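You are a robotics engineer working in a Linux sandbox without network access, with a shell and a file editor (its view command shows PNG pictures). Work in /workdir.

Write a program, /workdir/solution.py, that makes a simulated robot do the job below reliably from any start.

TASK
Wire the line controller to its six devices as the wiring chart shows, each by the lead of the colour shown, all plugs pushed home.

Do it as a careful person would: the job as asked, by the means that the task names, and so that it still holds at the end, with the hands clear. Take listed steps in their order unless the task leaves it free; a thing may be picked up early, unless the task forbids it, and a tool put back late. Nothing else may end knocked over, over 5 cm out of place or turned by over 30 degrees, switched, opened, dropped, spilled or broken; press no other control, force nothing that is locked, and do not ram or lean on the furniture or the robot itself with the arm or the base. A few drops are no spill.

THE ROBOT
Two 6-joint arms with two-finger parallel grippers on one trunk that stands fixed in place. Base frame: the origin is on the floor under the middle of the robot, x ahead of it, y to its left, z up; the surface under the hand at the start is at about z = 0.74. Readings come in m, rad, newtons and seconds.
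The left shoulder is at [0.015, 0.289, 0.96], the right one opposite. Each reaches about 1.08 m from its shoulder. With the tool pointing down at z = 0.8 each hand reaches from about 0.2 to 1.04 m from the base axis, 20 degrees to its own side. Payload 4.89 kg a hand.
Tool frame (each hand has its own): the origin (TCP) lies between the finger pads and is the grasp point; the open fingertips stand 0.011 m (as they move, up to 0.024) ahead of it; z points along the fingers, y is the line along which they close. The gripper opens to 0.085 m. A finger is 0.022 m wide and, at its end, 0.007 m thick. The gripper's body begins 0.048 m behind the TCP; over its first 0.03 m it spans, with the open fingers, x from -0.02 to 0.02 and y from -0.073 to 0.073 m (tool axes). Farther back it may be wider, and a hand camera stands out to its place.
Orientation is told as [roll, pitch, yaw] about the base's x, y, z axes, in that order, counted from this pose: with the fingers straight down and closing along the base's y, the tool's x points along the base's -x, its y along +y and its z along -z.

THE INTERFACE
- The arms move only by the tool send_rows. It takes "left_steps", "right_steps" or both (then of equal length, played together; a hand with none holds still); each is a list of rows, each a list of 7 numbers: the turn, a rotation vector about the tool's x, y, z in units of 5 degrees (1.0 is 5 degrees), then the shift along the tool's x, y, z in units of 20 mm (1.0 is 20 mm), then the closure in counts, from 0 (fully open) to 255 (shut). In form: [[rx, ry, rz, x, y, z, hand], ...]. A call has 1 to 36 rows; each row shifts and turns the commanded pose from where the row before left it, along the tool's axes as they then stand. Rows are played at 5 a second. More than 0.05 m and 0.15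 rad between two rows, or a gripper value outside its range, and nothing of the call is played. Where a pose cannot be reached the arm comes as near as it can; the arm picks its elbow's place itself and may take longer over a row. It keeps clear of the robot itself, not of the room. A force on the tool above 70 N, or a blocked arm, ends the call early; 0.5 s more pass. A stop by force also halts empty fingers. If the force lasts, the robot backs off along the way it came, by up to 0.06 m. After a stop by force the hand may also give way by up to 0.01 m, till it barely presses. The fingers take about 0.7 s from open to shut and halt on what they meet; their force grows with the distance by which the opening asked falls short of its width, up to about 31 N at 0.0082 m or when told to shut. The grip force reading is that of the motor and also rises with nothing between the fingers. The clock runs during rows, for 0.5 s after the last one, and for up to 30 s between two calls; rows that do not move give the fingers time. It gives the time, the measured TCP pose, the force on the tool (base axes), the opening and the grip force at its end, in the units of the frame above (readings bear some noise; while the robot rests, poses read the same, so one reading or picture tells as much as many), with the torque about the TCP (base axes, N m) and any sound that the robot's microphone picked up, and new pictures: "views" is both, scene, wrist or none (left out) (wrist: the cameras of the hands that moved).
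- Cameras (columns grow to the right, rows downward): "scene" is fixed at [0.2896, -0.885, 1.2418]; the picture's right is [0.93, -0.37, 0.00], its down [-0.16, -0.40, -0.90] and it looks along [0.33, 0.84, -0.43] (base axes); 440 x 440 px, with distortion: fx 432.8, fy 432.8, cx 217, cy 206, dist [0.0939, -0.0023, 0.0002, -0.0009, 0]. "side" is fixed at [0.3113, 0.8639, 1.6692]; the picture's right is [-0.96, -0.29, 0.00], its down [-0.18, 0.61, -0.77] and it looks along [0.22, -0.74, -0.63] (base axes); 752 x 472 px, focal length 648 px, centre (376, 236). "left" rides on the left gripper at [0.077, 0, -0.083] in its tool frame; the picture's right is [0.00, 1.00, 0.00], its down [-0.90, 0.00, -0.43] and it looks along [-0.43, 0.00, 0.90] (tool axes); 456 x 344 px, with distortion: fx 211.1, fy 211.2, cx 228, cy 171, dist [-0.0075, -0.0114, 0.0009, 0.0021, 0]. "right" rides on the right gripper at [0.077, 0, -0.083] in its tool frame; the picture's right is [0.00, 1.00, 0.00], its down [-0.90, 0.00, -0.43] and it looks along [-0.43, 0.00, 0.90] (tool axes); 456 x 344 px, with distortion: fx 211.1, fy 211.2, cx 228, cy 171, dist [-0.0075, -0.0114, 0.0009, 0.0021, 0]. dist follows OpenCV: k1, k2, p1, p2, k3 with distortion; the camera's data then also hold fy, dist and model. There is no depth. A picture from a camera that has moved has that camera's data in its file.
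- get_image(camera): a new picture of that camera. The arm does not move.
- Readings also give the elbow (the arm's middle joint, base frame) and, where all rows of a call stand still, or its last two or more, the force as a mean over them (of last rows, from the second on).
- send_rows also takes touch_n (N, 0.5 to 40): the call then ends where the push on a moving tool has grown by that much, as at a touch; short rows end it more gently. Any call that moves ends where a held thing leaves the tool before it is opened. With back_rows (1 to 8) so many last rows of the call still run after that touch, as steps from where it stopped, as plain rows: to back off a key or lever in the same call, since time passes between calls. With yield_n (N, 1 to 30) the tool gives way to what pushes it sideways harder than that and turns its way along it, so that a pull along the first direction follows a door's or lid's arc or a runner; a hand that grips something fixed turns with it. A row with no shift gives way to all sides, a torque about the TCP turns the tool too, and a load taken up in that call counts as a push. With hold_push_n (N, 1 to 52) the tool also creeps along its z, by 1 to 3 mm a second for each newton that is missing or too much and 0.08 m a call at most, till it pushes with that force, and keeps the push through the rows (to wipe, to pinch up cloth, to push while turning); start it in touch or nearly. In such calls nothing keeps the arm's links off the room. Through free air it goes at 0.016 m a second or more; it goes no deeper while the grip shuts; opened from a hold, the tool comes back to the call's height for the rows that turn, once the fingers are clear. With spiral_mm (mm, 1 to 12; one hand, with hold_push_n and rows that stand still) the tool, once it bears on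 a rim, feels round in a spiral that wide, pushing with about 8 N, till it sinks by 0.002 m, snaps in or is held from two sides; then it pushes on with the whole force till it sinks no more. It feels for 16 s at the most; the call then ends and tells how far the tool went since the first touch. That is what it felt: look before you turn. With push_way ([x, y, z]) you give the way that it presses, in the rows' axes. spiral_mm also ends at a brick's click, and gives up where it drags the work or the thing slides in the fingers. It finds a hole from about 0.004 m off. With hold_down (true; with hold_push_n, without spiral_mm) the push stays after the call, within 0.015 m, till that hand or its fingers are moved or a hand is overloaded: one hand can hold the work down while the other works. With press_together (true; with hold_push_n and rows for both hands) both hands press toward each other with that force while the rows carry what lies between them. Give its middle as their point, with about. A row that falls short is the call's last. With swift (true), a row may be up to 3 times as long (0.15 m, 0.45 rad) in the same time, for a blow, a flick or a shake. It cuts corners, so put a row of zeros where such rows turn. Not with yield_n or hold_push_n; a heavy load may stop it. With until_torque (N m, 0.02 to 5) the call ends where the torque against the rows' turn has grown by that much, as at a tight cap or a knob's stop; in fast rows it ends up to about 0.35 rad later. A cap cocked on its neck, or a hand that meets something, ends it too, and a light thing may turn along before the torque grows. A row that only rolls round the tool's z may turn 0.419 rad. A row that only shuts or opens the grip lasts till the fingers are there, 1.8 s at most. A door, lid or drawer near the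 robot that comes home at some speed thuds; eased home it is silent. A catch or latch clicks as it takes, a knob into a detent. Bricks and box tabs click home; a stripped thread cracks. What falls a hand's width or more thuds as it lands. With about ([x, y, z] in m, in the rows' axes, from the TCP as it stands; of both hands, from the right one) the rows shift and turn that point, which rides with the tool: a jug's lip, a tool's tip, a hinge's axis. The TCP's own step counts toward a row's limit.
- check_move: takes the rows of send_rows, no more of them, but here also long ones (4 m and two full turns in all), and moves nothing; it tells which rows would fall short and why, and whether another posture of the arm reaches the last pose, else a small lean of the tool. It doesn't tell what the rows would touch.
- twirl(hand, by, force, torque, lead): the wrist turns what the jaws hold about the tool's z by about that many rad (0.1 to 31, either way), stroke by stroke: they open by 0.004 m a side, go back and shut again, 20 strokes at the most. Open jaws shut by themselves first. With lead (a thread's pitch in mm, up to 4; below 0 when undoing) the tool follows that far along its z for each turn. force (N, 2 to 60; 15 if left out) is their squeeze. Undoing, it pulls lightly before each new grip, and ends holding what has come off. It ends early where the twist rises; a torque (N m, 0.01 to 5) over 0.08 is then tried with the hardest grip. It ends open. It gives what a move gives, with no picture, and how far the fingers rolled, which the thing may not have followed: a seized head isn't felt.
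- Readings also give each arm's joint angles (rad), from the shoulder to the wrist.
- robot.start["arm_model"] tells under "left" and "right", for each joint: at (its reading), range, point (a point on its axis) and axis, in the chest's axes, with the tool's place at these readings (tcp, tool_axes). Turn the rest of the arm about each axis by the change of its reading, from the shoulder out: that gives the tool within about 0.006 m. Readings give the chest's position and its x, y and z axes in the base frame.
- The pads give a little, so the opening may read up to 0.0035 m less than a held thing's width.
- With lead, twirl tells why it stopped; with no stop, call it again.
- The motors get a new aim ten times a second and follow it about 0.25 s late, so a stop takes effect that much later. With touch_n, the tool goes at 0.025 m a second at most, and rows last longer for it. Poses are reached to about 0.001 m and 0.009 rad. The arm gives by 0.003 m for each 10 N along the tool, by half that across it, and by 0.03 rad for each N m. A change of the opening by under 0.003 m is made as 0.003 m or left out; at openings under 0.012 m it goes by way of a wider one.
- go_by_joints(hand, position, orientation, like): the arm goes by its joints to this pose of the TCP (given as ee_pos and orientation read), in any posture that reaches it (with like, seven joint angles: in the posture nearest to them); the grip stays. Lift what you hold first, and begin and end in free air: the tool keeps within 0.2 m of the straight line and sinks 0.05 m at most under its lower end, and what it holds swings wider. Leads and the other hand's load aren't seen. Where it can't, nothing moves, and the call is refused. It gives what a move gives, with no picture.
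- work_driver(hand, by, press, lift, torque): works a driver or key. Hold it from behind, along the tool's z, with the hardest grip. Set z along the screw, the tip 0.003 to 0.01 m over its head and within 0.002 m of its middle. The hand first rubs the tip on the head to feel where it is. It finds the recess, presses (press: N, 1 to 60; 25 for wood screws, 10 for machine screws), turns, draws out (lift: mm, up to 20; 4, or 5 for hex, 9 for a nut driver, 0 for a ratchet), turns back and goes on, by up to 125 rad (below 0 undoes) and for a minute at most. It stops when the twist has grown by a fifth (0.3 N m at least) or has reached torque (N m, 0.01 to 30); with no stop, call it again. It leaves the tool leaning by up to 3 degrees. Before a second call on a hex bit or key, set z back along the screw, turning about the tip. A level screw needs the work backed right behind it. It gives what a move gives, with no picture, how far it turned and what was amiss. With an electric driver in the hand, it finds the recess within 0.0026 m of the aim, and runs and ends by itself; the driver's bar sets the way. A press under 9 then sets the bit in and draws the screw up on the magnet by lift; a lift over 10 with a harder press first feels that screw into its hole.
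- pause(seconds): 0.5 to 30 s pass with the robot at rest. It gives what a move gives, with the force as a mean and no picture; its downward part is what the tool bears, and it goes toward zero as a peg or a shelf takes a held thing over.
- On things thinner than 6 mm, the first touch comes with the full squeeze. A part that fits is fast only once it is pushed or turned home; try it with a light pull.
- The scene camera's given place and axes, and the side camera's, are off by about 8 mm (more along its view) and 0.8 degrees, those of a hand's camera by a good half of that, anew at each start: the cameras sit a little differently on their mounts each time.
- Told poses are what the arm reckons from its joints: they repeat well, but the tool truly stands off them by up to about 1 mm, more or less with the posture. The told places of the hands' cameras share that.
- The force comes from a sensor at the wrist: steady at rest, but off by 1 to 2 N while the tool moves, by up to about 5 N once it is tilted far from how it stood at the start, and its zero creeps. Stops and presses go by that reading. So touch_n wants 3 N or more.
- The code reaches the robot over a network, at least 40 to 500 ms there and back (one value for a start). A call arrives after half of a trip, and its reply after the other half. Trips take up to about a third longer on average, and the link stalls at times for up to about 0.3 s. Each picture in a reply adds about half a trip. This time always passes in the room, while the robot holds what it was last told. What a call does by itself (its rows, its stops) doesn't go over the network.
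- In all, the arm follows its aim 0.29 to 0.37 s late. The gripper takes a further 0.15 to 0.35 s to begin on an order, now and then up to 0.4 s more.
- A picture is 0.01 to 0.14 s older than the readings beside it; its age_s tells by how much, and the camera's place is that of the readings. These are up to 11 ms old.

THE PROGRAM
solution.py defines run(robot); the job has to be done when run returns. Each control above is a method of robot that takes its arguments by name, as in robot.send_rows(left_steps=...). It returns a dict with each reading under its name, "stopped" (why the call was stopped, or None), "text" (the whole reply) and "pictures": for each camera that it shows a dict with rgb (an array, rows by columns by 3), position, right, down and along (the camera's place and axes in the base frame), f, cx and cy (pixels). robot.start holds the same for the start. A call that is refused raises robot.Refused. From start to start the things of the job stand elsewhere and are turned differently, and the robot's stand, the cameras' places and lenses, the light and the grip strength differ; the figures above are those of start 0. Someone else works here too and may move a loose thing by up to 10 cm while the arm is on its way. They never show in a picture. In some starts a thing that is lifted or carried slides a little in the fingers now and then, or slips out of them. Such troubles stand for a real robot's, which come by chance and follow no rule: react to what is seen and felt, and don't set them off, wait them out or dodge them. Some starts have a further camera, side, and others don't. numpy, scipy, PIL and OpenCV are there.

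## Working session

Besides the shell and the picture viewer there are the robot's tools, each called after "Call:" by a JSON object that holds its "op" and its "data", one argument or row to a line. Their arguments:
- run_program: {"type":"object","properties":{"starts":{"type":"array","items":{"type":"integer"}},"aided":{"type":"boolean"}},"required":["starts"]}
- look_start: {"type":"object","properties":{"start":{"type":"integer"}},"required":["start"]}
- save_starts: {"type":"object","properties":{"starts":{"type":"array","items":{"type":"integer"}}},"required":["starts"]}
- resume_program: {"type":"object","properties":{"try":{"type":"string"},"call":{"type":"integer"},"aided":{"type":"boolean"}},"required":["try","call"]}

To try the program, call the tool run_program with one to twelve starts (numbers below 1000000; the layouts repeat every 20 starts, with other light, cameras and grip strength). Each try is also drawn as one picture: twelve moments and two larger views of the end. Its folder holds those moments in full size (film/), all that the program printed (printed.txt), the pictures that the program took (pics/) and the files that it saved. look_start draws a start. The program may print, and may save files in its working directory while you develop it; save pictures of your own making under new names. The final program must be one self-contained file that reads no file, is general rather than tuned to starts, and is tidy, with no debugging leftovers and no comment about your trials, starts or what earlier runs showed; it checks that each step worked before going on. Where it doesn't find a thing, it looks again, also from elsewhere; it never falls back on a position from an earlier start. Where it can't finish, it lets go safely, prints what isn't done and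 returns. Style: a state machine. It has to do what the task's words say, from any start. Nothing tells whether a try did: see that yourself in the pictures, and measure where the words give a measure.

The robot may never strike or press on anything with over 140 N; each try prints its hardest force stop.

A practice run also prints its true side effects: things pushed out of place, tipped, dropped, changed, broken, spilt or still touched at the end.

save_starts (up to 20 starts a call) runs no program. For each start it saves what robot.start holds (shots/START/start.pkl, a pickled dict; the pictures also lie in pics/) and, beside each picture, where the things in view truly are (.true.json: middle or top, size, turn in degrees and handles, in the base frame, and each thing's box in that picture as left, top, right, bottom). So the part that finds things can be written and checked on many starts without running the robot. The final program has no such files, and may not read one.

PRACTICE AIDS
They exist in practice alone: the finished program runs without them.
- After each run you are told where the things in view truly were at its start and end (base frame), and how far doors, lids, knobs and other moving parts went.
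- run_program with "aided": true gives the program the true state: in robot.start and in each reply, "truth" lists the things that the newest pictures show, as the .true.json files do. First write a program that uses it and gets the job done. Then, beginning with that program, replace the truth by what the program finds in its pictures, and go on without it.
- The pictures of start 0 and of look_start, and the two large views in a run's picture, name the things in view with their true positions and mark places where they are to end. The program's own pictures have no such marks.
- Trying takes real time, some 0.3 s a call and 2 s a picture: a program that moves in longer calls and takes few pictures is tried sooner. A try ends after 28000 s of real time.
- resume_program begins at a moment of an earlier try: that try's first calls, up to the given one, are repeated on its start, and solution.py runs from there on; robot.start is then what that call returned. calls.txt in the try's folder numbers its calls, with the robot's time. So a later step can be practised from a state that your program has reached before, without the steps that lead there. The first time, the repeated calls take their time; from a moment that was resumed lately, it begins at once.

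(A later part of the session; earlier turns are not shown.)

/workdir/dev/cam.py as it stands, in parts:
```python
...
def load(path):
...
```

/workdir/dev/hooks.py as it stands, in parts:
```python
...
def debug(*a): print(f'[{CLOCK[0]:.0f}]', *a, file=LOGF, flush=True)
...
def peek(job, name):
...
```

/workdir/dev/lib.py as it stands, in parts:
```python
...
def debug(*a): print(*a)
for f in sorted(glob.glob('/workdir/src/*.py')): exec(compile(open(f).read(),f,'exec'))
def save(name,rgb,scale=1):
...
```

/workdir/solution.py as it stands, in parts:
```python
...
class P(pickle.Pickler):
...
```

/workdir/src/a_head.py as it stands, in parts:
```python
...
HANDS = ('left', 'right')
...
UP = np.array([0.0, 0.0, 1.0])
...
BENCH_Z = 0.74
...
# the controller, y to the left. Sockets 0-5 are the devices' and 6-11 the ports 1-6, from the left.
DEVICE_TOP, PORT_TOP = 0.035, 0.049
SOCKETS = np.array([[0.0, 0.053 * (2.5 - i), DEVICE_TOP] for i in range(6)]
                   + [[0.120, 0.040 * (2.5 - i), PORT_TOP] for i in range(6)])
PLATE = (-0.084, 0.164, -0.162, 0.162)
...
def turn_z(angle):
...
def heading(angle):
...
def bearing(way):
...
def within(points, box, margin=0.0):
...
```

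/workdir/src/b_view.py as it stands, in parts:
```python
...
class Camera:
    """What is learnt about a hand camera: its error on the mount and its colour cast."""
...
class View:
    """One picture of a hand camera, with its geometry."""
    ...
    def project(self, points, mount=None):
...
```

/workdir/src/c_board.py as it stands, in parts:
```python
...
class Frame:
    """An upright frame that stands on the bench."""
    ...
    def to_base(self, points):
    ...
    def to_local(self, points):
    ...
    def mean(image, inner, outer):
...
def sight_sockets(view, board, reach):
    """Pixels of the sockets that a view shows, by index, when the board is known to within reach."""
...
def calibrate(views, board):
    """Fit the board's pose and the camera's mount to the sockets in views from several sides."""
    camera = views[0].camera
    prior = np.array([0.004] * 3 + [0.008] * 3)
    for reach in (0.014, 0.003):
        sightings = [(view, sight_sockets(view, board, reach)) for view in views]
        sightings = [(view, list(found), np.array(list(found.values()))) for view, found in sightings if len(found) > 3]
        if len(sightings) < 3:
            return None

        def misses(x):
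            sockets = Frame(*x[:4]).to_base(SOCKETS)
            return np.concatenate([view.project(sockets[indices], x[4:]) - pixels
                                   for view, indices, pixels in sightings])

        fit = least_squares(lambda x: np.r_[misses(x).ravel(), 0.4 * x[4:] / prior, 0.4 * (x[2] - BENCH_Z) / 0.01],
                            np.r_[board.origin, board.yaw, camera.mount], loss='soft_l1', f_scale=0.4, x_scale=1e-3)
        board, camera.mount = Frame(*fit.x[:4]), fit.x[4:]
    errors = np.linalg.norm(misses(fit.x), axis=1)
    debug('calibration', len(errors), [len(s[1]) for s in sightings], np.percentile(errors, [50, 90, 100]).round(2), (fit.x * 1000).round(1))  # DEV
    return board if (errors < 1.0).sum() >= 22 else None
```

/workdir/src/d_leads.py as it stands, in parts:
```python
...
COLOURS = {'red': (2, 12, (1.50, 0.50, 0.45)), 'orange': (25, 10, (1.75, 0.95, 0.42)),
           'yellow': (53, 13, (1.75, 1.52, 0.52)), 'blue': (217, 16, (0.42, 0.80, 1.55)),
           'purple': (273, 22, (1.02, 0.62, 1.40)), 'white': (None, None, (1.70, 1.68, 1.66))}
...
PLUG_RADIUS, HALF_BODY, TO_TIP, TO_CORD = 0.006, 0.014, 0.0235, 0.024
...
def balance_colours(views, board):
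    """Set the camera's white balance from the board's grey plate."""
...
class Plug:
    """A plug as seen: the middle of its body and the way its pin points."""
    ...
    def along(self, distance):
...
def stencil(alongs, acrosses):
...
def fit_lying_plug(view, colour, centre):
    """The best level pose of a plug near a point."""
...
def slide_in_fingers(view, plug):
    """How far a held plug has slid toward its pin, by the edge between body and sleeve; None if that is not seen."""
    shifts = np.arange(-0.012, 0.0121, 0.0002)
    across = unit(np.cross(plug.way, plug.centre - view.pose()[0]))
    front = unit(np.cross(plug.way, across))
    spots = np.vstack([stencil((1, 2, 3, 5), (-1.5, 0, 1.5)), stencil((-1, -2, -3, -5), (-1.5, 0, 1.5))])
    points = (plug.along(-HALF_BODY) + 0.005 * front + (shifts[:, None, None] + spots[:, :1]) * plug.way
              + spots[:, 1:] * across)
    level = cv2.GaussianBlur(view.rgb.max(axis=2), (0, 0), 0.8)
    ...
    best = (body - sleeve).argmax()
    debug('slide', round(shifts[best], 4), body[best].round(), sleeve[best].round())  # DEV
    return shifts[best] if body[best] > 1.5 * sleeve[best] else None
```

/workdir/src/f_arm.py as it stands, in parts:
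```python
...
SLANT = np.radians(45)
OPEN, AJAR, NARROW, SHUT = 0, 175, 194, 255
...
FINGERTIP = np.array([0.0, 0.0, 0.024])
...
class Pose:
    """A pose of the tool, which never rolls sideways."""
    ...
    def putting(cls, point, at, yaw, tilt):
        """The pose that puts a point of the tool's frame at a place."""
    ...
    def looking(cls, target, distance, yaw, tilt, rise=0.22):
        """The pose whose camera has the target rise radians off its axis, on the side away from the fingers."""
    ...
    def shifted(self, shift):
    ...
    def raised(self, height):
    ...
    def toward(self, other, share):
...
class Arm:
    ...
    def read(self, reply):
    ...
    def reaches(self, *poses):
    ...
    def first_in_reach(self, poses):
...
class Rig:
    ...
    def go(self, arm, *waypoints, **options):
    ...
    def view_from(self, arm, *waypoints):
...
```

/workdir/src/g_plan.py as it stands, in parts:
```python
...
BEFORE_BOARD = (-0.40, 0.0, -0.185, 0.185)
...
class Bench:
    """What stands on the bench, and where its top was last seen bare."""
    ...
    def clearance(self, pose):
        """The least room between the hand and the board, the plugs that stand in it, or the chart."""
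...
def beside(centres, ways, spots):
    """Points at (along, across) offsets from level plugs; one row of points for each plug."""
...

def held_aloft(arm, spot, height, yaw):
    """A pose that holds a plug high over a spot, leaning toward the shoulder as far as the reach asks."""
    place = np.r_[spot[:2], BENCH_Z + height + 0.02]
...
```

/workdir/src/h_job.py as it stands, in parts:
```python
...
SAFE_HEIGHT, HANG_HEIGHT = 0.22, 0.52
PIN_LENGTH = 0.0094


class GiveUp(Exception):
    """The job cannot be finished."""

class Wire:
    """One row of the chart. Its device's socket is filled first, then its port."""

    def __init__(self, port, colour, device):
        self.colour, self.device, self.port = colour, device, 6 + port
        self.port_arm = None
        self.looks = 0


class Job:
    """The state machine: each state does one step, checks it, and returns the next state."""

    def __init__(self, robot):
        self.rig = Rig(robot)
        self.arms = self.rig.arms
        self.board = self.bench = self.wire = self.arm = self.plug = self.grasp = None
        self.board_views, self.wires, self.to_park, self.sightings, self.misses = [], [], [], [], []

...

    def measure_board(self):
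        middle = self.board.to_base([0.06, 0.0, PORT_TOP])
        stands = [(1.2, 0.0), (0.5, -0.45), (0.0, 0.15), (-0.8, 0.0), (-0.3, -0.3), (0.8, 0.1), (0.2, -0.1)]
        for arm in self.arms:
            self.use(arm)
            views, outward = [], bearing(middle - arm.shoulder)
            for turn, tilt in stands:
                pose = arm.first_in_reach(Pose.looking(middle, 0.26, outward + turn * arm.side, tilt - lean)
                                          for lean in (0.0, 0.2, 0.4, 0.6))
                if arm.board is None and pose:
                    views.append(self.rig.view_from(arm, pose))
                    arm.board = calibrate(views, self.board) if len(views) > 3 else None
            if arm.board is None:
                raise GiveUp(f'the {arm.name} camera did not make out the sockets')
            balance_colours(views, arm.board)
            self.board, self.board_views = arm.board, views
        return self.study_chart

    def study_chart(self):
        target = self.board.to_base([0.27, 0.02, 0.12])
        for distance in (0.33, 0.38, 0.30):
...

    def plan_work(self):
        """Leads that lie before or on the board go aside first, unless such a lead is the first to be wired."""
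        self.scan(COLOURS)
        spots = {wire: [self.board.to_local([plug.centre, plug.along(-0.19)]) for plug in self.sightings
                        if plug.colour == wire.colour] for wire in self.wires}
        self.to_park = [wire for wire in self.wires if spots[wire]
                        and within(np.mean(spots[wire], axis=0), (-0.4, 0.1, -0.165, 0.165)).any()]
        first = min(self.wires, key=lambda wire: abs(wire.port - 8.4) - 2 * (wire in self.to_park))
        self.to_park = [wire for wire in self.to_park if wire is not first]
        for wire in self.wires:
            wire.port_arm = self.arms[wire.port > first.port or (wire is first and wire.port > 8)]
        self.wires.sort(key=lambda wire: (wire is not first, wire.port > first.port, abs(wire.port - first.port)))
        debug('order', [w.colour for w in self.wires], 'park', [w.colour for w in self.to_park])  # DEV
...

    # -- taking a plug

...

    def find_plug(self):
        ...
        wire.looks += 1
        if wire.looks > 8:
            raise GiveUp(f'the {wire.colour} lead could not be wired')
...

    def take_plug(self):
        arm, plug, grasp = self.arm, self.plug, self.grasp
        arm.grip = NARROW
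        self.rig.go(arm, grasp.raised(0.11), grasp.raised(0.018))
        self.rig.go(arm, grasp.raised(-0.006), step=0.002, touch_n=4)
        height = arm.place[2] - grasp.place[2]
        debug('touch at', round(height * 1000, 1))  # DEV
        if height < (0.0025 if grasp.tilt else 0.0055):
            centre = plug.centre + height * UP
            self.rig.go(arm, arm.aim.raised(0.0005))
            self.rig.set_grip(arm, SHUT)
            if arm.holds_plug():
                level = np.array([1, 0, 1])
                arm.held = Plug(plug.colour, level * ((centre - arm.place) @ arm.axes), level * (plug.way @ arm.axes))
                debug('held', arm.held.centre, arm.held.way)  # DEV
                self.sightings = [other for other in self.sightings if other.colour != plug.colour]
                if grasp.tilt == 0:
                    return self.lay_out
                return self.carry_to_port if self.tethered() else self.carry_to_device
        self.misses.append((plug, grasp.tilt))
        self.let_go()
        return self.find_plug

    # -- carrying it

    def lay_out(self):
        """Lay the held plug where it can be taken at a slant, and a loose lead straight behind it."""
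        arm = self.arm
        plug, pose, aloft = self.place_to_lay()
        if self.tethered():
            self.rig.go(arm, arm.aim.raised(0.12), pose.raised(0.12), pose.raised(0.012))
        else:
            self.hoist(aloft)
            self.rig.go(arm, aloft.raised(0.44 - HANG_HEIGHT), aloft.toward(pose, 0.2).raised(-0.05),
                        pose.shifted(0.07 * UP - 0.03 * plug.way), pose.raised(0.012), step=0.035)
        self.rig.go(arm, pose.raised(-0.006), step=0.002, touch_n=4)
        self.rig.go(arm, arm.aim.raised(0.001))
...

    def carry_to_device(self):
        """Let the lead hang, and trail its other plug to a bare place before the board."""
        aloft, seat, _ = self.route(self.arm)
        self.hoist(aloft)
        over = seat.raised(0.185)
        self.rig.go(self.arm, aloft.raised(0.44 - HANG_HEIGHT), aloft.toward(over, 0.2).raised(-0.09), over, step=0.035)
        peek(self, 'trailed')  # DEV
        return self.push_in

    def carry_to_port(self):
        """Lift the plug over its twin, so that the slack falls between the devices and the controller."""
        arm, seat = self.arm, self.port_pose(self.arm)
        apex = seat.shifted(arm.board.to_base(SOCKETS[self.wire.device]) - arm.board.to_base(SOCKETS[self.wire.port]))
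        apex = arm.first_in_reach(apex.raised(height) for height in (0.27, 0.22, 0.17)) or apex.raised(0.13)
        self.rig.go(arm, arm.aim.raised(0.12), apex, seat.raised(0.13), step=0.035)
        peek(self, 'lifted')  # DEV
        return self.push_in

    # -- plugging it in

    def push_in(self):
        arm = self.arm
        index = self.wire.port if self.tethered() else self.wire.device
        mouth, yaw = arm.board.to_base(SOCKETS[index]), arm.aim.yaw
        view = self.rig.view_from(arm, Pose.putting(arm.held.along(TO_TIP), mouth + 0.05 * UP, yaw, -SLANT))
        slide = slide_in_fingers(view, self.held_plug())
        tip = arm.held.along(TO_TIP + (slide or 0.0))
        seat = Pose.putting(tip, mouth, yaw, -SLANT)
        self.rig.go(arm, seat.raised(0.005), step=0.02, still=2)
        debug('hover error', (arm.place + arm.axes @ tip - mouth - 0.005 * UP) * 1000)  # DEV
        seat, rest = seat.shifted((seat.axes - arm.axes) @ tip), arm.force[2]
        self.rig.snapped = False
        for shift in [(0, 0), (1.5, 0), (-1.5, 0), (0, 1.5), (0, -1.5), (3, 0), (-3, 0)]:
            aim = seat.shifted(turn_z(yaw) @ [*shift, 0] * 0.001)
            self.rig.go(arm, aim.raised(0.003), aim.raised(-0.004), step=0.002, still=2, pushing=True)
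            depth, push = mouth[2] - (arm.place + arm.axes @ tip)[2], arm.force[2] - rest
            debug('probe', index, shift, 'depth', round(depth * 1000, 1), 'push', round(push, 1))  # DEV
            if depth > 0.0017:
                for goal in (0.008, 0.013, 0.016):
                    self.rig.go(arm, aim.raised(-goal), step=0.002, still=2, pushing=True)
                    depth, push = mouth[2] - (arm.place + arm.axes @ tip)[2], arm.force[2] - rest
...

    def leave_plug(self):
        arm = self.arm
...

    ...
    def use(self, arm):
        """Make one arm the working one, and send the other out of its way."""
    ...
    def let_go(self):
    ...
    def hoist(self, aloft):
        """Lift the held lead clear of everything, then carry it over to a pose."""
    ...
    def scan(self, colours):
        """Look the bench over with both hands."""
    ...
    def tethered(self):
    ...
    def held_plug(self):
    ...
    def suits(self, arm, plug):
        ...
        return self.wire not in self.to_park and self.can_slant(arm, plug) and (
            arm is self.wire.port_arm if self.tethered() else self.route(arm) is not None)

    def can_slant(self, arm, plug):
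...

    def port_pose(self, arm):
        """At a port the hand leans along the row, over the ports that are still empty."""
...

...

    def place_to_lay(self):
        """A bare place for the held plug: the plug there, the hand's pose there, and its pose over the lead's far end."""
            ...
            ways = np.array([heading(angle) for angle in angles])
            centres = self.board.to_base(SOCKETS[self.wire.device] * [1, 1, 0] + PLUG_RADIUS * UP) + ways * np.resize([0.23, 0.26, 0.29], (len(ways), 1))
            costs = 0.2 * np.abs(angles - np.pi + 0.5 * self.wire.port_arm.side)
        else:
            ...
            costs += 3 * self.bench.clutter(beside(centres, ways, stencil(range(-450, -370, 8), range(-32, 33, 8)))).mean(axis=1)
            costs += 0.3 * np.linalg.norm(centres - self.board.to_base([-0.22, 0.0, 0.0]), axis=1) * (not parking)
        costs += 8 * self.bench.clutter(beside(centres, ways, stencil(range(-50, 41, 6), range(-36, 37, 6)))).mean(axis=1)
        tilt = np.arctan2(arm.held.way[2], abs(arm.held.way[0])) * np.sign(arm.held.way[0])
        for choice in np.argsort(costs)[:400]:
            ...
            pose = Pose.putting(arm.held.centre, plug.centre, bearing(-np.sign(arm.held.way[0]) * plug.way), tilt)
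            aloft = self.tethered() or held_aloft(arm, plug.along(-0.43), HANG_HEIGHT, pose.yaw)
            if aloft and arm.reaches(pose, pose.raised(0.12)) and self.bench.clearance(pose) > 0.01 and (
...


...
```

View /workdir/tmp/m.png

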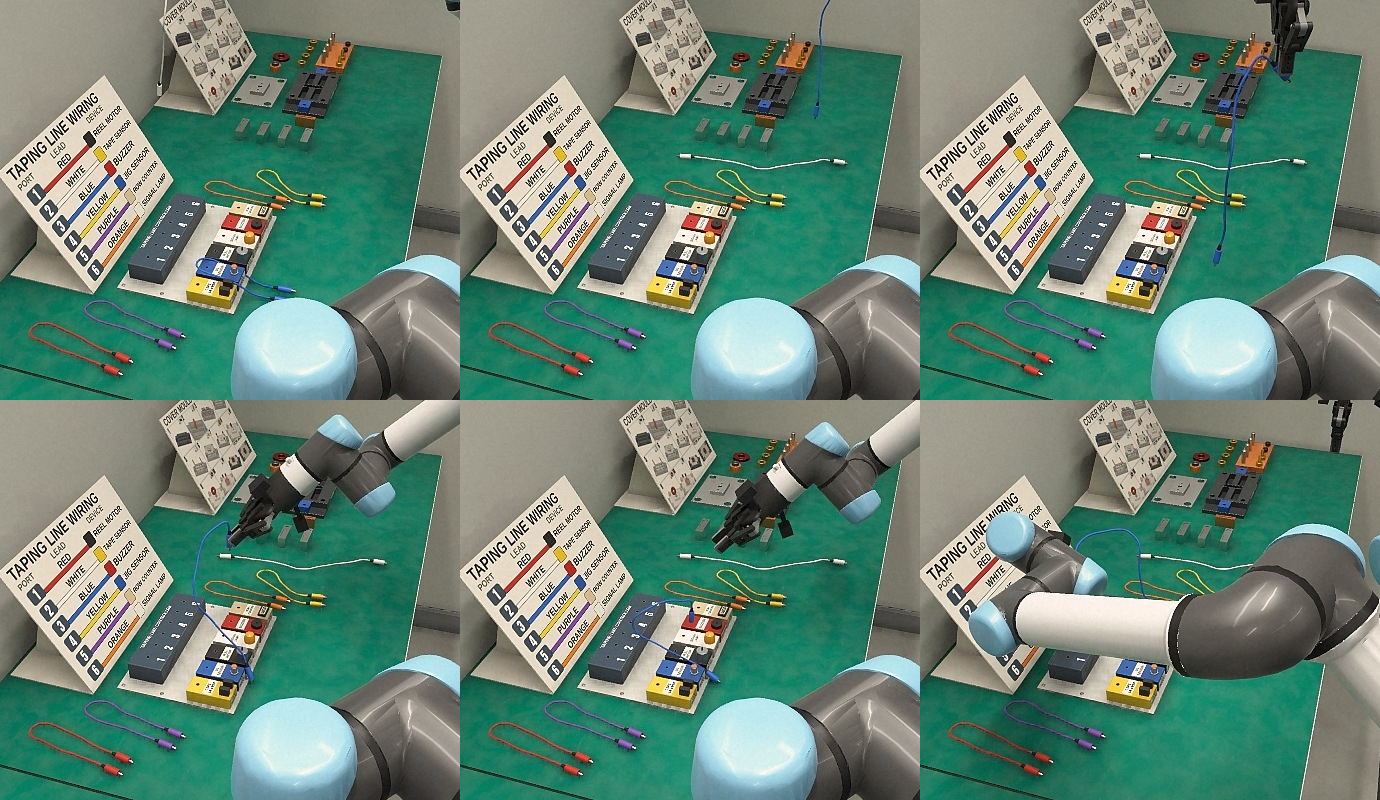

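```bash
cd /workdir && cat > tmp/lay.py <<'EOF'
import json,glob,numpy as np,pickle
exec(open('/workdir/dev/lib.py').read())
cal=pickle.load(open('/workdir/tmp/cal.pkl','rb'))
for s in range(20):
    T={}
    for f in glob.glob(f'shots/{s}/pics/*.true.json'):
        d=json.load(open(f))
        for t in (d if isinstance(d,list) else d['things']): T[(t['name'],tuple(t['centre']))]=t
    b=np.round(cal[s+20][0][:2],3) if s+20 in cal else None
    out=[]
    for c in COLOURS:
        L=[t for t in T.values() if t['name']==c+' lead']; P=[t for t in T.values() if t['name']==c+' plug']
        if not L: continue
        co=np.array(L[0]['corners']); m=co[np.argsort(co[:,0])[:2]].mean(0)
        out.append(f"{c[:3]} {m[0]-0.02:.2f},{m[1]:+.2f} {P[0]['yaw']+90 if P else 0:+.0f}{'^' if L[0]['top_z']>0.757 else ' '}")
    print(s,b,' | '.join(out))
EOF
python tmp/lay.py
```

```text
0 [ 0.678 -0.134] red 0.76,+0.20 -11  | ora 0.61,-0.35 +0  | yel 0.52,-0.38 +6  | blu 0.52,-0.05 +2^ | pur 0.69,+0.12 -11  | whi 0.68,-0.41 +1 
1 [0.678 0.014] red 0.50,+0.23 -13  | ora 0.52,-0.10 +0  | yel 0.73,-0.41 -4  | blu 0.64,+0.22 -2  | pur 0.72,+0.28 -34  | whi 0.55,-0.18 +0 
2 [ 0.579 -0.084] red 0.42,+0.20 +21  | ora 0.58,-0.29 +0  | yel 0.62,-0.44 +24  | blu 0.45,+0.06 -5^ | pur 0.51,+0.14 -9  | whi 0.43,-0.25 +8^
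3 [ 0.677 -0.134] red 0.55,+0.10 +5  | ora 0.58,-0.34 +0  | yel 0.65,-0.48 +1  | blu 0.52,-0.02 -27  | pur 0.61,+0.19 +15  | whi 0.49,-0.27 +6 
4 [ 0.628 -0.085] red 0.45,+0.12 -28  | ora 0.47,-0.23 +0  | yel 0.68,-0.42 -4  | blu 0.48,+0.03 +39^ | pur 0.53,+0.12 -2  | whi 0.65,-0.34 +12 
5 [ 0.679 -0.084] red 0.70,+0.26 +35  | ora 0.54,-0.20 +0  | yel 0.55,-0.41 +23  | blu 0.51,+0.02 +36^ | pur 0.59,+0.12 -26  | whi 0.53,-0.29 +33 
6 [0.578 0.016] red 0.41,+0.25 -3  | ora 0.65,-0.20 +0  | yel 0.47,-0.32 -9  | blu 0.45,+0.18 +186  | pur 0.48,+0.32 +16  | whi 0.42,-0.18 +33 
7 [ 0.68  -0.036] red 0.49,+0.22 +1  | ora 0.49,-0.12 +0  | yel 0.71,-0.46 -25  | blu 0.72,+0.19 +24  | pur 0.61,+0.25 +23  | whi 0.50,-0.20 +27 
8 [0.63  0.015] red 0.45,+0.32 +24  | ora 0.46,-0.06 +0  | yel 0.46,-0.28 -25  | blu 0.54,+0.23 +3  | pur 0.45,+0.18 +18  | whi 0.64,-0.26 +4 
9 [0.628 0.015] red 0.43,+0.26 +30  | ora 0.46,-0.07 +0  | yel 0.66,-0.40 -15  | blu 0.49,+0.14 -1^ | pur 0.57,+0.32 +28  | whi 0.51,-0.25 +0 
10 [ 0.63  -0.035] red 0.55,+0.32 -12  | ora 0.60,-0.25 +0  | yel 0.68,-0.39 -34  | blu 0.50,+0.08 -12  | pur 0.53,+0.24 -6  | whi 0.49,-0.28 +28 
11 [ 0.68  -0.086] red 0.54,+0.19 -20  | ora 0.68,-0.31 +0  | yel 0.66,-0.41 +31  | blu 0.53,-0.01 -35^ | pur 0.56,+0.12 -12  | whi 0.52,-0.22 +30^
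12 None red 0.72,+0.35 +24  | ora 0.53,-0.13 +0  | yel 0.70,-0.33 +22  | blu 0.53,+0.11 -35^ | pur 0.61,+0.22 +0  | whi 0.56,-0.26 +1 
13 None red 0.48,+0.24 +1  | ora 0.58,-0.30 +0  | yel 0.58,-0.39 +26  | blu 0.49,+0.04 +1^ | pur 0.65,+0.19 +28  | whi 0.48,-0.26 +34^
14 None red 0.57,+0.28 -31  | ora 0.58,-0.09 +0  | yel 0.75,-0.32 -9  | blu 0.58,+0.23 +35  | pur 0.67,+0.31 -25  | whi 0.73,-0.20 -4 
15 None red 0.48,+0.34 -26  | ora 0.48,-0.04 +0  | yel 0.69,-0.33 -4  | blu 0.46,+0.20 +17^ | pur 0.61,+0.32 -26  | whi 0.48,-0.18 -21 
16 None red 0.52,+0.38 +0  | ora 0.54,-0.05 +0  | yel 0.71,-0.29 -31  | blu 0.52,+0.16 -18  | pur 0.53,+0.32 +4  | whi 0.55,-0.17 +32 
17 None red 0.79,+0.29 -5  | ora 0.56,-0.15 +0  | yel 0.77,-0.40 -15  | blu 0.59,+0.08 +5^ | pur 0.59,+0.18 +12  | whi 0.74,-0.30 -4 
18 None red 0.59,+0.35 -25  | ora 0.51,-0.18 +0  | yel 0.55,-0.35 -5  | blu 0.56,+0.22 -6  | pur 0.60,+0.26 +162  | whi 0.62,-0.26 -1 
19 None red 0.60,+0.38 -38  | ora 0.58,-0.16 +0  | yel 0.50,-0.30 -28  | blu 0.43,+0.19 +5^ | pur 0.45,+0.27 -24^ | whi 0.45,-0.08 +8 
```

```bash
cd /workdir && cat > dev/t_cal.py <<'EOF'
exec(open('/workdir/dev/lib.py').read())
def load(run):
    log=pickle.load(open(f'/workdir/runs/{run}/log.pkl','rb')); out={}
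    for h in HANDS:
        es=[e for e in log if e['arm']==h]; last=[e for e in es if e['board']][0]
        cam=Camera(); cam.mount=last['mount'].copy()
        vs=[View(e['picture'],cam,e['gap']) for e in es[1:] if not e['board']]
        out[h]=(vs,Frame(*last['board']),cam)
    return out,log
if __name__=='__main__':
  for run in ['010_start0','010_start1','010_start2','010_start3','012_start4']:
    out,log=load(run)
    for h,(vs,b,cam) in out.items():
        S=[(v,sight_sockets(v,b,0.003)) for v in vs]; S=[(v,list(f),np.array(list(f.values()))) for v,f in S if len(f)>3]
        prior=np.array([0.004]*3+[0.008]*3)
        def fit(zs,free):
            def res(x):
                so=SOCKETS.copy(); 
                if free: so[:6,2]+=x[10]; so[6:,2]+=x[11]; so[6:,0]+=x[12]; so[:,1]*=1+x[13]*10
                else: so[:,2]-=0.001
                so=Frame(*x[:4]).to_base(so)
                return np.r_[np.concatenate([v.project(so[i],x[4:10])-p for v,i,p in S]).ravel(),0.4*x[4:10]/prior,0.4*(x[2]-.74)/zs,x[10:]*10]
            f=least_squares(res,np.r_[b.origin,b.yaw,cam.mount,0,0,0,0],loss='soft_l1',f_scale=0.4,x_scale=1e-3); return (f.x*1000).round(1),round(np.median(np.abs(f.fun)),2)
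        print(run,h[0],len(S),'old',(np.r_[b.origin,b.yaw,cam.mount]*1000).round(1)); print('      free',*fit(1e-5,True)); x,e=fit(0.0005,False); print('      tight',x[:10],e)
EOF
python dev/t_cal.py
```

```text
010_start0 l 4 old [ 678.8 -135.   738.8    4.    -1.3   -3.3   -3.    -4.9    1.8    2.3]
      free [ 679.4 -134.9  740.     4.3   -1.2   -3.7   -0.5   -4.5    1.4    2.    -0.9   -1.2   -1.2   -1. ] 0.06
      tight [ 678.8 -135.   739.9    4.3   -1.2   -3.3   -3.1   -5.     1.5    2.1] 0.07
010_start0 r 4 old [ 677.7 -134.5  740.5   -1.    -1.5    4.7    5.6   -3.     0.8    2.5]
      free [ 676.5 -134.6  740.    -0.    -1.6    6.     0.7   -2.6    1.3    1.7    0.2    0.3    2.5    2. ] 0.05
      tight [ 677.7 -134.5  741.3   -0.4   -1.6    4.5    5.7   -3.4    1.1    1.9] 0.05
010_start1 l 4 old [680.2  14.9 739.9  -1.2   1.1  -2.7  -0.4  -4.2   3.9   4.3]
      free [680.2  14.8 740.   -0.8   1.   -2.8  -0.4  -4.9   4.3   4.   -0.1   0.1  -0.   -0. ] 0.06
      tight [680.2  14.9 740.8  -1.    1.1  -2.8  -0.2  -4.5   4.    4.1] 0.08
010_start1 r 4 old [679.1  15.9 740.7   6.5  -0.9   5.9   1.5  -5.2   3.6   7.2]
      free [679.   15.9 740.    6.4  -0.9   6.2   1.   -4.9   3.8   7.2   0.8   0.7   0.2   0.2] 0.07
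      tight [679.1  15.9 741.5   6.4  -0.9   5.7   1.7  -5.5   3.7   7.2] 0.08
010_start2 l 4 old [578.7 -83.8 737.8  -7.9   1.8  -1.   -7.6  -9.    3.7   2.8]
      free [580.3 -83.9 740.   -8.1   1.9  -1.7  -0.4  -6.1   3.    2.7  -1.5  -2.5  -3.1  -2.7] 0.09
      tight [578.7 -83.8 739.1  -8.    1.8  -0.7  -7.8  -8.4   3.7   3. ] 0.09
010_start2 r 4 old [578.3 -85.8 740.4  -0.4   0.2  -0.5   2.4  -5.2   2.5  -0. ]
      free [577.9 -85.8 740.   -1.    0.3  -0.1   0.2  -5.7   2.    0.3   0.2   0.4   1.    0.9] 0.07
      tight [578.3 -85.8 741.1  -0.8   0.3  -0.7   2.5  -5.7   2.1   0.1] 0.07
010_start3 l 4 old [ 678.6 -135.1  738.3   -3.3    0.    -1.7   -3.1   -2.6    9.5    0.6]
      free [ 679.  -135.1  740.    -3.3    0.2   -1.9   -1.2   -1.7    8.9    0.3   -1.4   -1.9   -0.7   -0.7] 0.08
      tight [ 678.6 -135.2  739.7   -2.8   -0.    -1.5   -3.3   -2.7    9.6    0.2] 0.08
010_start3 r 4 old [ 679.9 -134.1  740.    -2.9    4.1    1.6   -4.8   -8.4   -1.1    4.7]
      free [ 681.1 -134.1  740.    -2.6    3.8    1.1    0.1   -6.3   -0.5    4.5    0.5   -0.2   -2.2   -1.9] 0.06
      tight [ 679.9 -134.1  740.8   -2.8    3.9    1.4   -4.7   -8.7   -0.6    4.7] 0.07
012_start4 l 4 old [628.8 -83.8 739.4  -0.6  -2.2  -2.    2.7  -3.2  -0.7  -3.3]
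      free [628.  -83.8 740.   -1.1  -2.2  -1.   -0.3  -1.9  -1.1  -3.1  -0.7  -0.9   1.6   1.2] 0.08
      tight [628.8 -83.7 740.2  -1.   -2.3  -2.1   2.8  -3.4  -0.6  -2.8] 0.08
012_start4 r 4 old [628.4 -83.9 740.4  -1.7   3.1   1.5   2.3   1.8 -12.3  -6.5]
      free [628.  -84.  740.   -0.9   3.1   2.    0.7   2.4 -11.8  -7.3   0.4   0.3   0.8   0.7] 0.08
      tight [628.4 -83.9 741.2  -1.1   3.    1.2   2.4   1.1 -12.   -7.1] 0.09
```

```bash
cd /workdir && python - <<'EOF'
import pickle,cv2,numpy as np
log=pickle.load(open('/workdir/runs/011_start2/log.pkl','rb'))
es=[e for e in log if e['call']>39]
print([(e['call'],e['arm'][0]) for e in es])
pick=[es[0],es[1],es[2],es[3],es[9],es[11]]
ims=[]
for e in pick:
    im=np.array(e['picture']['rgb'])[::-1,::-1,::-1]
    ims.append(cv2.resize(im[60:330,90:366],None,fx=1.7,fy=1.7,interpolation=cv2.INTER_CUBIC))
cv2.imwrite('/workdir/tmp/m.png',np.vstack([np.hstack(ims[:3]),np.hstack(ims[3:])]))
EOF
```

```text
[(41, 'r'), (43, 'r'), (45, 'l'), (48, 'l'), (54, 'l'), (55, 'r'), (58, 'l'), (64, 'l'), (65, 'r'), (68, 'l'), (74, 'l'), (75, 'r'), (78, 'l'), (84, 'l'), (85, 'r')]
```

View /workdir/tmp/m.png

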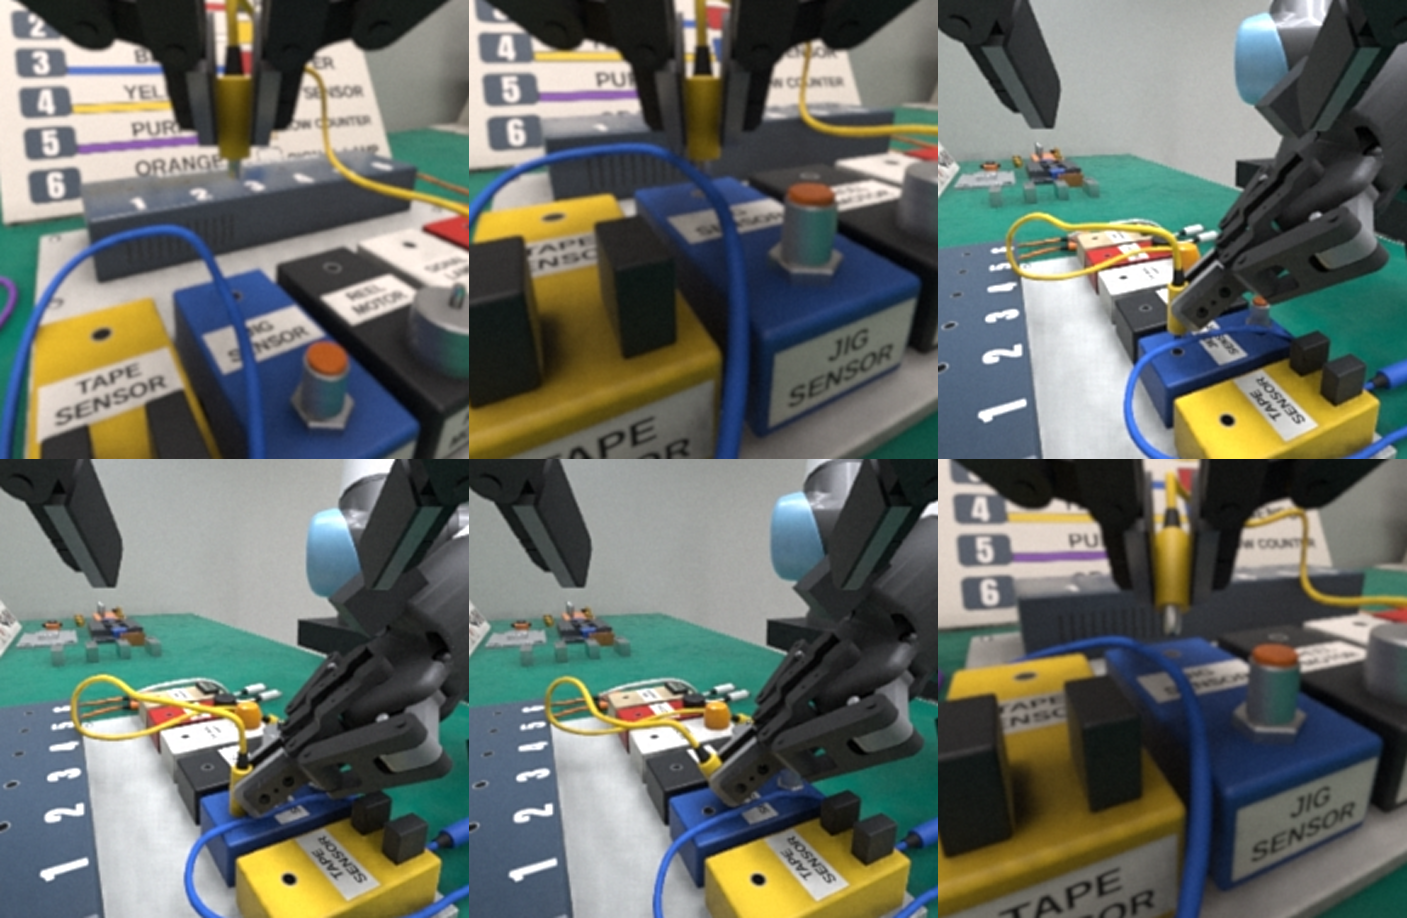

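```bash
cd /workdir && python - <<'EOF'
def sub(p,a,b):
    s=open(p).read(); assert s.count(a)==1,(p,a,s.count(a)); open(p,'w').write(s.replace(a,b))
def between(p,a,b,new):
    s=open(p).read(); i=s.index(a); j=s.index(b,i); open(p,'w').write(s[:i]+new+s[j:])
sub('src/a_head.py','DEVICE_TOP, PORT_TOP = 0.035, 0.049','DEVICE_TOP, PORT_TOP = 0.0343, 0.0483')
sub('src/c_board.py','0.4 * (x[2] - BENCH_Z) / 0.01]','0.4 * (x[2] - BENCH_Z) / 0.0003]')
H='src/h_job.py'
between(H,'class Wire:','class Job:','''class Wire:
    """One row of the chart. Its device's socket is filled first, then its port."""

    def __init__(self, port, colour, device):
        self.colour, self.device, self.port = colour, device, 6 + port
        self.looks = 0


''')
between(H,'    def measure_board','    def study_chart','''    def measure_board(self):
        stands = [(0.09, 1.2, 0.0), (0.09, -0.3, -0.55), (-0.09, -0.8, 0.0), (-0.09, 0.5, -0.55), (0.0, 0.9, -0.5),
                  (0.0, 0.0, 0.15), (0.0, -0.3, -0.3), (0.05, 0.8, 0.1), (-0.05, 0.2, -0.1)]
        for arm in self.arms:
            self.use(arm)
            views = []
            for offset, turn, tilt in stands:
                target = self.board.to_base([0.06, offset * arm.side, PORT_TOP])
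                yaw = bearing(target - arm.shoulder) + turn * arm.side
                pose = arm.first_in_reach(Pose.looking(target, 0.26, yaw, tilt - lean) for lean in (0.0, 0.2, 0.4))
                if arm.board is None and pose:
                    views.append(self.rig.view_from(arm, pose))
                    arm.board = calibrate(views, self.board) if len(views) > 4 else None
            if arm.board is None:
                raise GiveUp(f'the {arm.name} camera did not make out the sockets')
            balance_colours(views, arm.board)
            self.board, self.board_views = arm.board, views
        return self.study_chart

''')
between(H,'    def plan_work','    # -- taking a plug','''    def plan_work(self):
        """Leads that lie across the board go aside first."""
        self.scan(COLOURS)
        for wire in self.wires[1:]:
            loops = [[plug.along(-back) for back in (0.05, 0.1, 0.15, 0.2)] for plug in self.sightings
                     if plug.colour == wire.colour]
            if loops and within(self.board.to_local(np.mean(loops, axis=0)), PLATE, 0.005).any():
                self.to_park.append(wire)
        debug('park', [w.colour for w in self.to_park])  # DEV
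        return self.next_plug

''')
sub(H,"        if wire.looks > 8:","        if wire.looks > 10:")
between(H,'    def take_plug','        self.rig.go(arm, grasp.raised(-0.006)','''    def take_plug(self):
        arm, plug, grasp = self.arm, self.plug, self.grasp
        arm.grip = NARROW
        standoff = grasp.shifted(0.03 * UP - 0.04 * grasp.axes[:, 2])
        view = self.rig.view_from(arm, standoff.raised(0.05), standoff)
        again = fit_lying_plug(view, plug.colour, plug.centre)
        debug('second look', ((again.centre - plug.centre) * 1000).round(1), round(np.degrees(bearing(again.way) - bearing(plug.way)), 1), round(again.score, 2))  # DEV
        if again.score < 0.6 or np.linalg.norm(again.centre - plug.centre) > 0.004:
            self.misses.append((plug, grasp.tilt))
            self.rig.go(arm, standoff.raised(0.06))
            return self.find_plug
        self.rig.go(arm, grasp.raised(0.018))
''')
sub(H,"                self.sightings = [other for other in self.sightings if other.colour != plug.colour]\n","                self.sightings = [other for other in self.sightings if other.colour != plug.colour]\n                self.rig.view_from(arm, arm.aim.raised(0.03))  # DEV\n")
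between(H,'    def lay_out','        self.rig.go(arm, pose.raised(-0.006)','''    def lay_out(self):
        """Lay the held plug where it can be taken at a slant, and a loose lead straight behind it."""
        arm = self.arm
        plug, pose, aloft = self.place_to_lay()
        if self.tethered():
            near = pose.shifted(-0.05 * plug.way)
            self.rig.go(arm, arm.aim.raised(0.12), near.raised(0.16), near.raised(0.03), pose.raised(0.012), step=0.035)
        else:
            self.hoist(aloft)
            self.rig.go(arm, *descent(aloft, pose, LAYING), step=0.03)
''')
sub(H,"        self.let_go()\n        self.sightings.append(plug)\n","        self.let_go()\n        peek(self, 'laid')  # DEV\n        self.sightings.append(plug)\n")
between(H,'    def carry_to_device','    def leave_plug','''    def carry_to_device(self):
        """Let the lead hang, and trail its other plug to a bare place before the board."""
        path, self.tail = self.route(self.arm)
        self.hoist(path[0])
        self.rig.go(self.arm, *path[1:], step=0.03)
        peek(self, 'trailed')  # DEV
        return self.push_in

    def carry_to_port(self):
        """Lift the plug over its twin, so that the slack falls between the devices and the controller."""
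        arm, seat = self.arm, self.port_pose()
        apex = seat.shifted(arm.board.to_base(SOCKETS[self.wire.device]) - arm.board.to_base(SOCKETS[self.wire.port]))
        apex = arm.first_in_reach(apex.raised(height) for height in (0.27, 0.22, 0.17)) or apex.raised(0.13)
        self.rig.go(arm, arm.aim.raised(0.10), apex, seat.raised(0.13), step=0.035)
        peek(self, 'lifted')  # DEV
        return self.push_in

    # -- plugging it in

    def push_in(self):
        arm = self.arm
        index = self.wire.port if self.tethered() else self.wire.device
        mouth, yaw = arm.board.to_base(SOCKETS[index]), arm.aim.yaw
        back = -0.025 * heading(yaw)
        view = self.rig.view_from(arm, Pose.putting(arm.held.along(TO_TIP), mouth + back + 0.05 * UP, yaw, -SLANT))
        slide = slide_in_fingers(view, self.held_plug())
        tip = arm.held.along(TO_TIP + (slide or 0.0))
        seat = Pose.putting(tip, mouth, yaw, -SLANT)
        self.rig.go(arm, seat.shifted(back + 0.003 * UP), seat.raised(0.003), step=0.01, still=3)
        debug('hover error', ((arm.place + arm.axes @ tip - mouth - 0.003 * UP) @ turn_z(yaw) * 1000).round(1))  # DEV
        self.rig.view(arm)  # DEV
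        seat, rest = seat.shifted((seat.axes - arm.axes) @ tip), arm.force

        def press(aim, depth, step=0.003):
            self.rig.go(arm, aim.raised(-depth), step=step, still=3, pushing=True)
            debug('press', index, depth, 'tip', ((arm.place + arm.axes @ tip - mouth) @ turn_z(yaw) * 1000).round(1), 'F', ((arm.force - rest) @ turn_z(yaw)).round(1), self.rig.snapped)  # DEV
            return mouth[2] - (arm.place + arm.axes @ tip)[2], (arm.force - rest)[2]

        self.rig.snapped = False
        for shift in SEARCH:
            aim = seat.shifted(turn_z(yaw) @ shift)
            debug('try', shift * 1000)  # DEV
            self.rig.go(arm, aim.raised(0.003), step=0.004)
            sunk, push = press(aim, 0.006, step=0.002)
            if sunk - GIVE * push > -0.0012:
                for nudge in (0.0, -0.002, 0.002):
                    if nudge:
                        press(aim, 0.006)
                        press(aim.shifted(nudge * heading(yaw)), 0.006, step=0.001)
                    for depth in (0.016, 0.019):
                        sunk, push = press(aim.shifted(nudge * heading(yaw)), depth)
                        if self.rig.snapped:
                            self.rig.go(arm, arm.aim.shifted(arm.place - arm.aim.place))
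                            self.bench.filled.add(index)
                            return self.leave_plug
                self.rig.go(arm, aim.raised(0.003), step=0.004)
                break
            self.rig.go(arm, aim.raised(0.003), step=0.004)
        self.rig.view(arm)  # DEV
        peek(self, 'failed')  # DEV
        self.rig.go(arm, seat.raised(0.10))
        return self.lay_out

''')
sub(H,"PIN_LENGTH = 0.0094\n",'''GIVE = 0.00044
SEARCH = [np.zeros(3)] + [0.0028 * heading(np.pi * k / 3) for k in (3, 0, 2, 5, 1, 4)]
# Ways down with a hanging lead: the share of the way gone, the height, and the share of the hand's turn.
LAYING = ((0.0, 0.38, 0.0), (0.3, 0.33, 0.4), (0.6, 0.24, 0.8), (0.8, 0.13, 1.0), (0.9, 0.06, 1.0), (0.94, 0.025, 1.0),
          (1.0, 0.018, 1.0))
TRAILING = ((0.0, 0.33, 0.0), (0.35, 0.29, 0.0), (0.65, 0.24, 0.3), (0.85, 0.19, 0.7), (0.95, 0.14, 1.0))
''')
sub(H,"            arm is self.wire.port_arm if self.tethered()","            arm is self.port_arm if self.tethered()")
sub(H,"        self.arms = self.rig.arms\n","        self.arms = self.rig.arms\n        self.port_arm = self.arms[1]\n")
between(H,'    def port_pose','    def place_to_lay','''    def port_pose(self):
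        """At a port the hand leans along the row, over the ports that are still empty."""
        board = self.port_arm.board
        return Pose.putting(FINGERTIP, board.to_base(SOCKETS[self.wire.port] + 0.02 * UP), board.yaw + np.pi / 2, -SLANT)

    def route(self, arm):
        """The arm's way to the device, and where the lead's other plug comes to lie; None if there is no way."""
        socket, options = arm.board.to_base(SOCKETS[self.wire.device] * [1, 1, 0]), []
        first_yaw, last_yaw = (self.board.yaw - arm.side * turn for turn in (1.9, 0.6))
        end = Pose.putting(FINGERTIP, socket + (DEVICE_TOP + 0.02) * UP, last_yaw, -SLANT)
        for angle in np.radians([10, 20, 30, 40, 50]):
            way = heading(self.board.yaw + np.pi + arm.side * angle)
            tail = Plug(self.wire.colour, socket + PLUG_RADIUS * UP + 0.28 * way, way)
            aloft = Pose.putting(FINGERTIP, socket + 0.34 * way - 0.07 * heading(first_yaw) + 0.48 * UP, first_yaw, -SLANT)
            path = [aloft, *descent(aloft, end, TRAILING)]
            if arm.reaches(*path, end) and self.can_slant(self.port_arm, tail):
                clutter = self.bench.clutter(beside(tail.centre, way, stencil(range(-60, 81, 5), range(-40, 41, 5)))).mean()
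                options.append((5 * clutter + abs(angle - 0.6) / 3, path, tail))
        return min(options, key=lambda option: option[0])[1:] if options else None

''')
sub(H,"np.resize([0.23, 0.26, 0.29], (len(ways), 1))","np.resize([0.26, 0.28, 0.30], (len(ways), 1))")
sub(H,"0.2 * np.abs(angles - np.pi + 0.5 * self.wire.port_arm.side)","0.2 * np.abs(angles - np.pi)")
sub(H,"held_aloft(arm, plug.along(-0.43), HANG_HEIGHT, pose.yaw)","held_aloft(arm, plug.along(-0.40), HANG_HEIGHT - 0.03, pose.yaw)")
sub(H,"            costs += 0.3 * np.linalg.norm(centres - self.board.to_base([-0.22, 0.0, 0.0]), axis=1) * (not parking)\n",
"""            costs += 0.3 * np.linalg.norm(centres - self.board.to_base([-0.22, 0.0, 0.0]), axis=1) * (not parking)
            costs += 1.0 * within(local, BEFORE_BOARD, 0.09).mean(axis=1) * parking
""")
sub('src/g_plan.py','def held_aloft','''def descent(aloft, end, profile):
    """Poses from one pose to another, with the fingertips at the profile's heights over the bench."""
    poses = []
    for share, height, turned in profile:
        spot = (1 - share) * (aloft.place + aloft.axes @ FINGERTIP) + share * (end.place + end.axes @ FINGERTIP)
        hand = aloft.toward(end, turned)
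        poses.append(Pose.putting(FINGERTIP, np.r_[spot[:2], BENCH_Z + height], hand.yaw, hand.tilt))
    return poses


def held_aloft''')
sub('src/d_leads.py',"    return shifts[best] if","    return shifts[best] + 0.0018 if")
EOF
grep -n "port_arm" src/*.py; python dev/build.py peek
```

```text
src/h_job.py:30:        self.port_arm = self.arms[1]
src/h_job.py:353:            arm is self.port_arm if self.tethered() else self.route(arm) is not None)
src/h_job.py:361:        board = self.port_arm.board
src/h_job.py:374:            if arm.reaches(*path, end) and self.can_slant(self.port_arm, tail):
1232 lines
```

```bash
cd /workdir && cat > dev/ed.py <<'EOF'
def sub(p,a,b):
    p='/workdir/src/'+p; s=open(p).read(); assert s.count(a)==1,(p,a,s.count(a)); open(p,'w').write(s.replace(a,b))
def between(p,a,b,new):
    p='/workdir/src/'+p; s=open(p).read(); i=s.index(a); j=s.index(b,i) if b else len(s); open(p,'w').write(s[:i]+new+s[j:])
H='h_job.py'
EOF
python - <<'EOF'
exec(open('dev/ed.py').read())
sub(H,"            sunk, push = press(aim, 0.006, step=0.002)\n            if sunk - GIVE * push > -0.0012:","            sunk, push = press(aim, 0.0055, step=0.002)\n            if sunk > 0.0015:")
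sub(H,"GIVE = 0.00044\n","")
EOF
cat > dev/t_route.py <<'EOF'
exec(open('/workdir/dev/lib.py').read())
class R: start=pickle.load(open('/workdir/shots/0/start.pkl','rb'))
for bx,by in [(0.58,0.015),(0.58,-0.135),(0.68,0.015),(0.68,-0.135)]:
    job=Job(R); job.board=Frame(bx,by,.74,0); job.bench=Bench(job.board,Frame(bx+.2,by,.74,0)); job.bench.cluttered[:]=0
    for a in job.arms: a.board=job.board
    for port,dev in enumerate([2,0,4,1,5,3]):
        job.wire=Wire(port,'red',dev); out=[]
        for a in job.arms:
            r=job.route(a)
            out.append(None if r is None else (round(np.degrees(bearing(-r[1].way))), round(1000*job.bench.clearance(r[0][-1].shifted(job.board.to_base(SOCKETS[dev]+.017*UP)-r[0][-1].place-r[0][-1].axes@FINGERTIP)))))
        job.bench.filled.add(dev)
        p=job.port_pose(); print(bx,by,port,out,job.port_arm.reaches(p,p.raised(.13)),round(1000*job.bench.clearance(p))); job.bench.filled.add(6+port)
EOF
python dev/t_route.py
```

```text
0.58 0.015 0 [(30, 5), (-30, 5)] True 18
0.58 0.015 1 [(30, 5), (-30, 5)] True 18
0.58 0.015 2 [(30, 5), (-30, 5)] True 18
0.58 0.015 3 [(30, -9), (-30, -9)] True 18
0.58 0.015 4 [(30, -9), (-30, 5)] True 18
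0.58 0.015 5 [(30, -9), (-30, -9)] True 18
0.58 -0.135 0 [(30, 5), (-30, 5)] True 18
0.58 -0.135 1 [(30, 5), (-30, 5)] True 18
0.58 -0.135 2 [(30, 5), (-30, 5)] True 18
0.58 -0.135 3 [(30, -9), (-30, -9)] True 18
0.58 -0.135 4 [(30, -9), (-30, 5)] True 18
0.58 -0.135 5 [(30, -9), (-30, -9)] True 18
0.68 0.015 0 [(30, 5), (-30, 5)] True 18
0.68 0.015 1 [(30, 5), (-30, 5)] True 18
0.68 0.015 2 [(30, 5), (-30, 5)] True 18
0.68 0.015 3 [(30, -9), (-30, -9)] True 18
0.68 0.015 4 [(30, -9), (-30, 5)] True 18
0.68 0.015 5 [(30, -9), (-30, -9)] True 18
0.68 -0.135 0 [(30, 5), (-30, 5)] True 18
0.68 -0.135 1 [(30, 5), (-30, 5)] True 18
0.68 -0.135 2 [(30, 5), (-30, 5)] True 18
0.68 -0.135 3 [(30, -9), (-30, -9)] True 18
0.68 -0.135 4 [(30, -9), (-30, 5)] True 18
0.68 -0.135 5 [(30, -9), (-30, -9)] True 18
```

```bash
cd /workdir && python - <<'EOF'
exec(open('dev/ed.py').read())
sub(H,"""        first_yaw, last_yaw = (self.board.yaw - arm.side * turn for turn in (1.9, 0.6))
        end = Pose.putting(FINGERTIP, socket + (DEVICE_TOP + 0.02) * UP, last_yaw, -SLANT)
""","""        first_yaw = self.board.yaw - arm.side * 1.9
        ends = [Pose.putting(FINGERTIP, socket + (DEVICE_TOP + 0.018) * UP, self.board.yaw - arm.side * turn, -SLANT)
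                for turn in (0.6, 0.5, 0.4, 0.3)]
        end = next((end for end in ends if self.bench.clearance(end) > 0), ends[-1])
""")
EOF
python dev/t_route.py | head -6; python dev/build.py peek
```

```text
0.58 0.015 0 [(30, 5), (-30, 5)] True 18
0.58 0.015 1 [(30, 5), (-30, 5)] True 18
0.58 0.015 2 [(30, 5), (-30, 5)] True 18
0.58 0.015 3 [(30, -2), (-30, -2)] True 18
0.58 0.015 4 [(30, -2), (-30, 5)] True 18
0.58 0.015 5 [(30, -2), (-30, -2)] True 18
1233 lines
```

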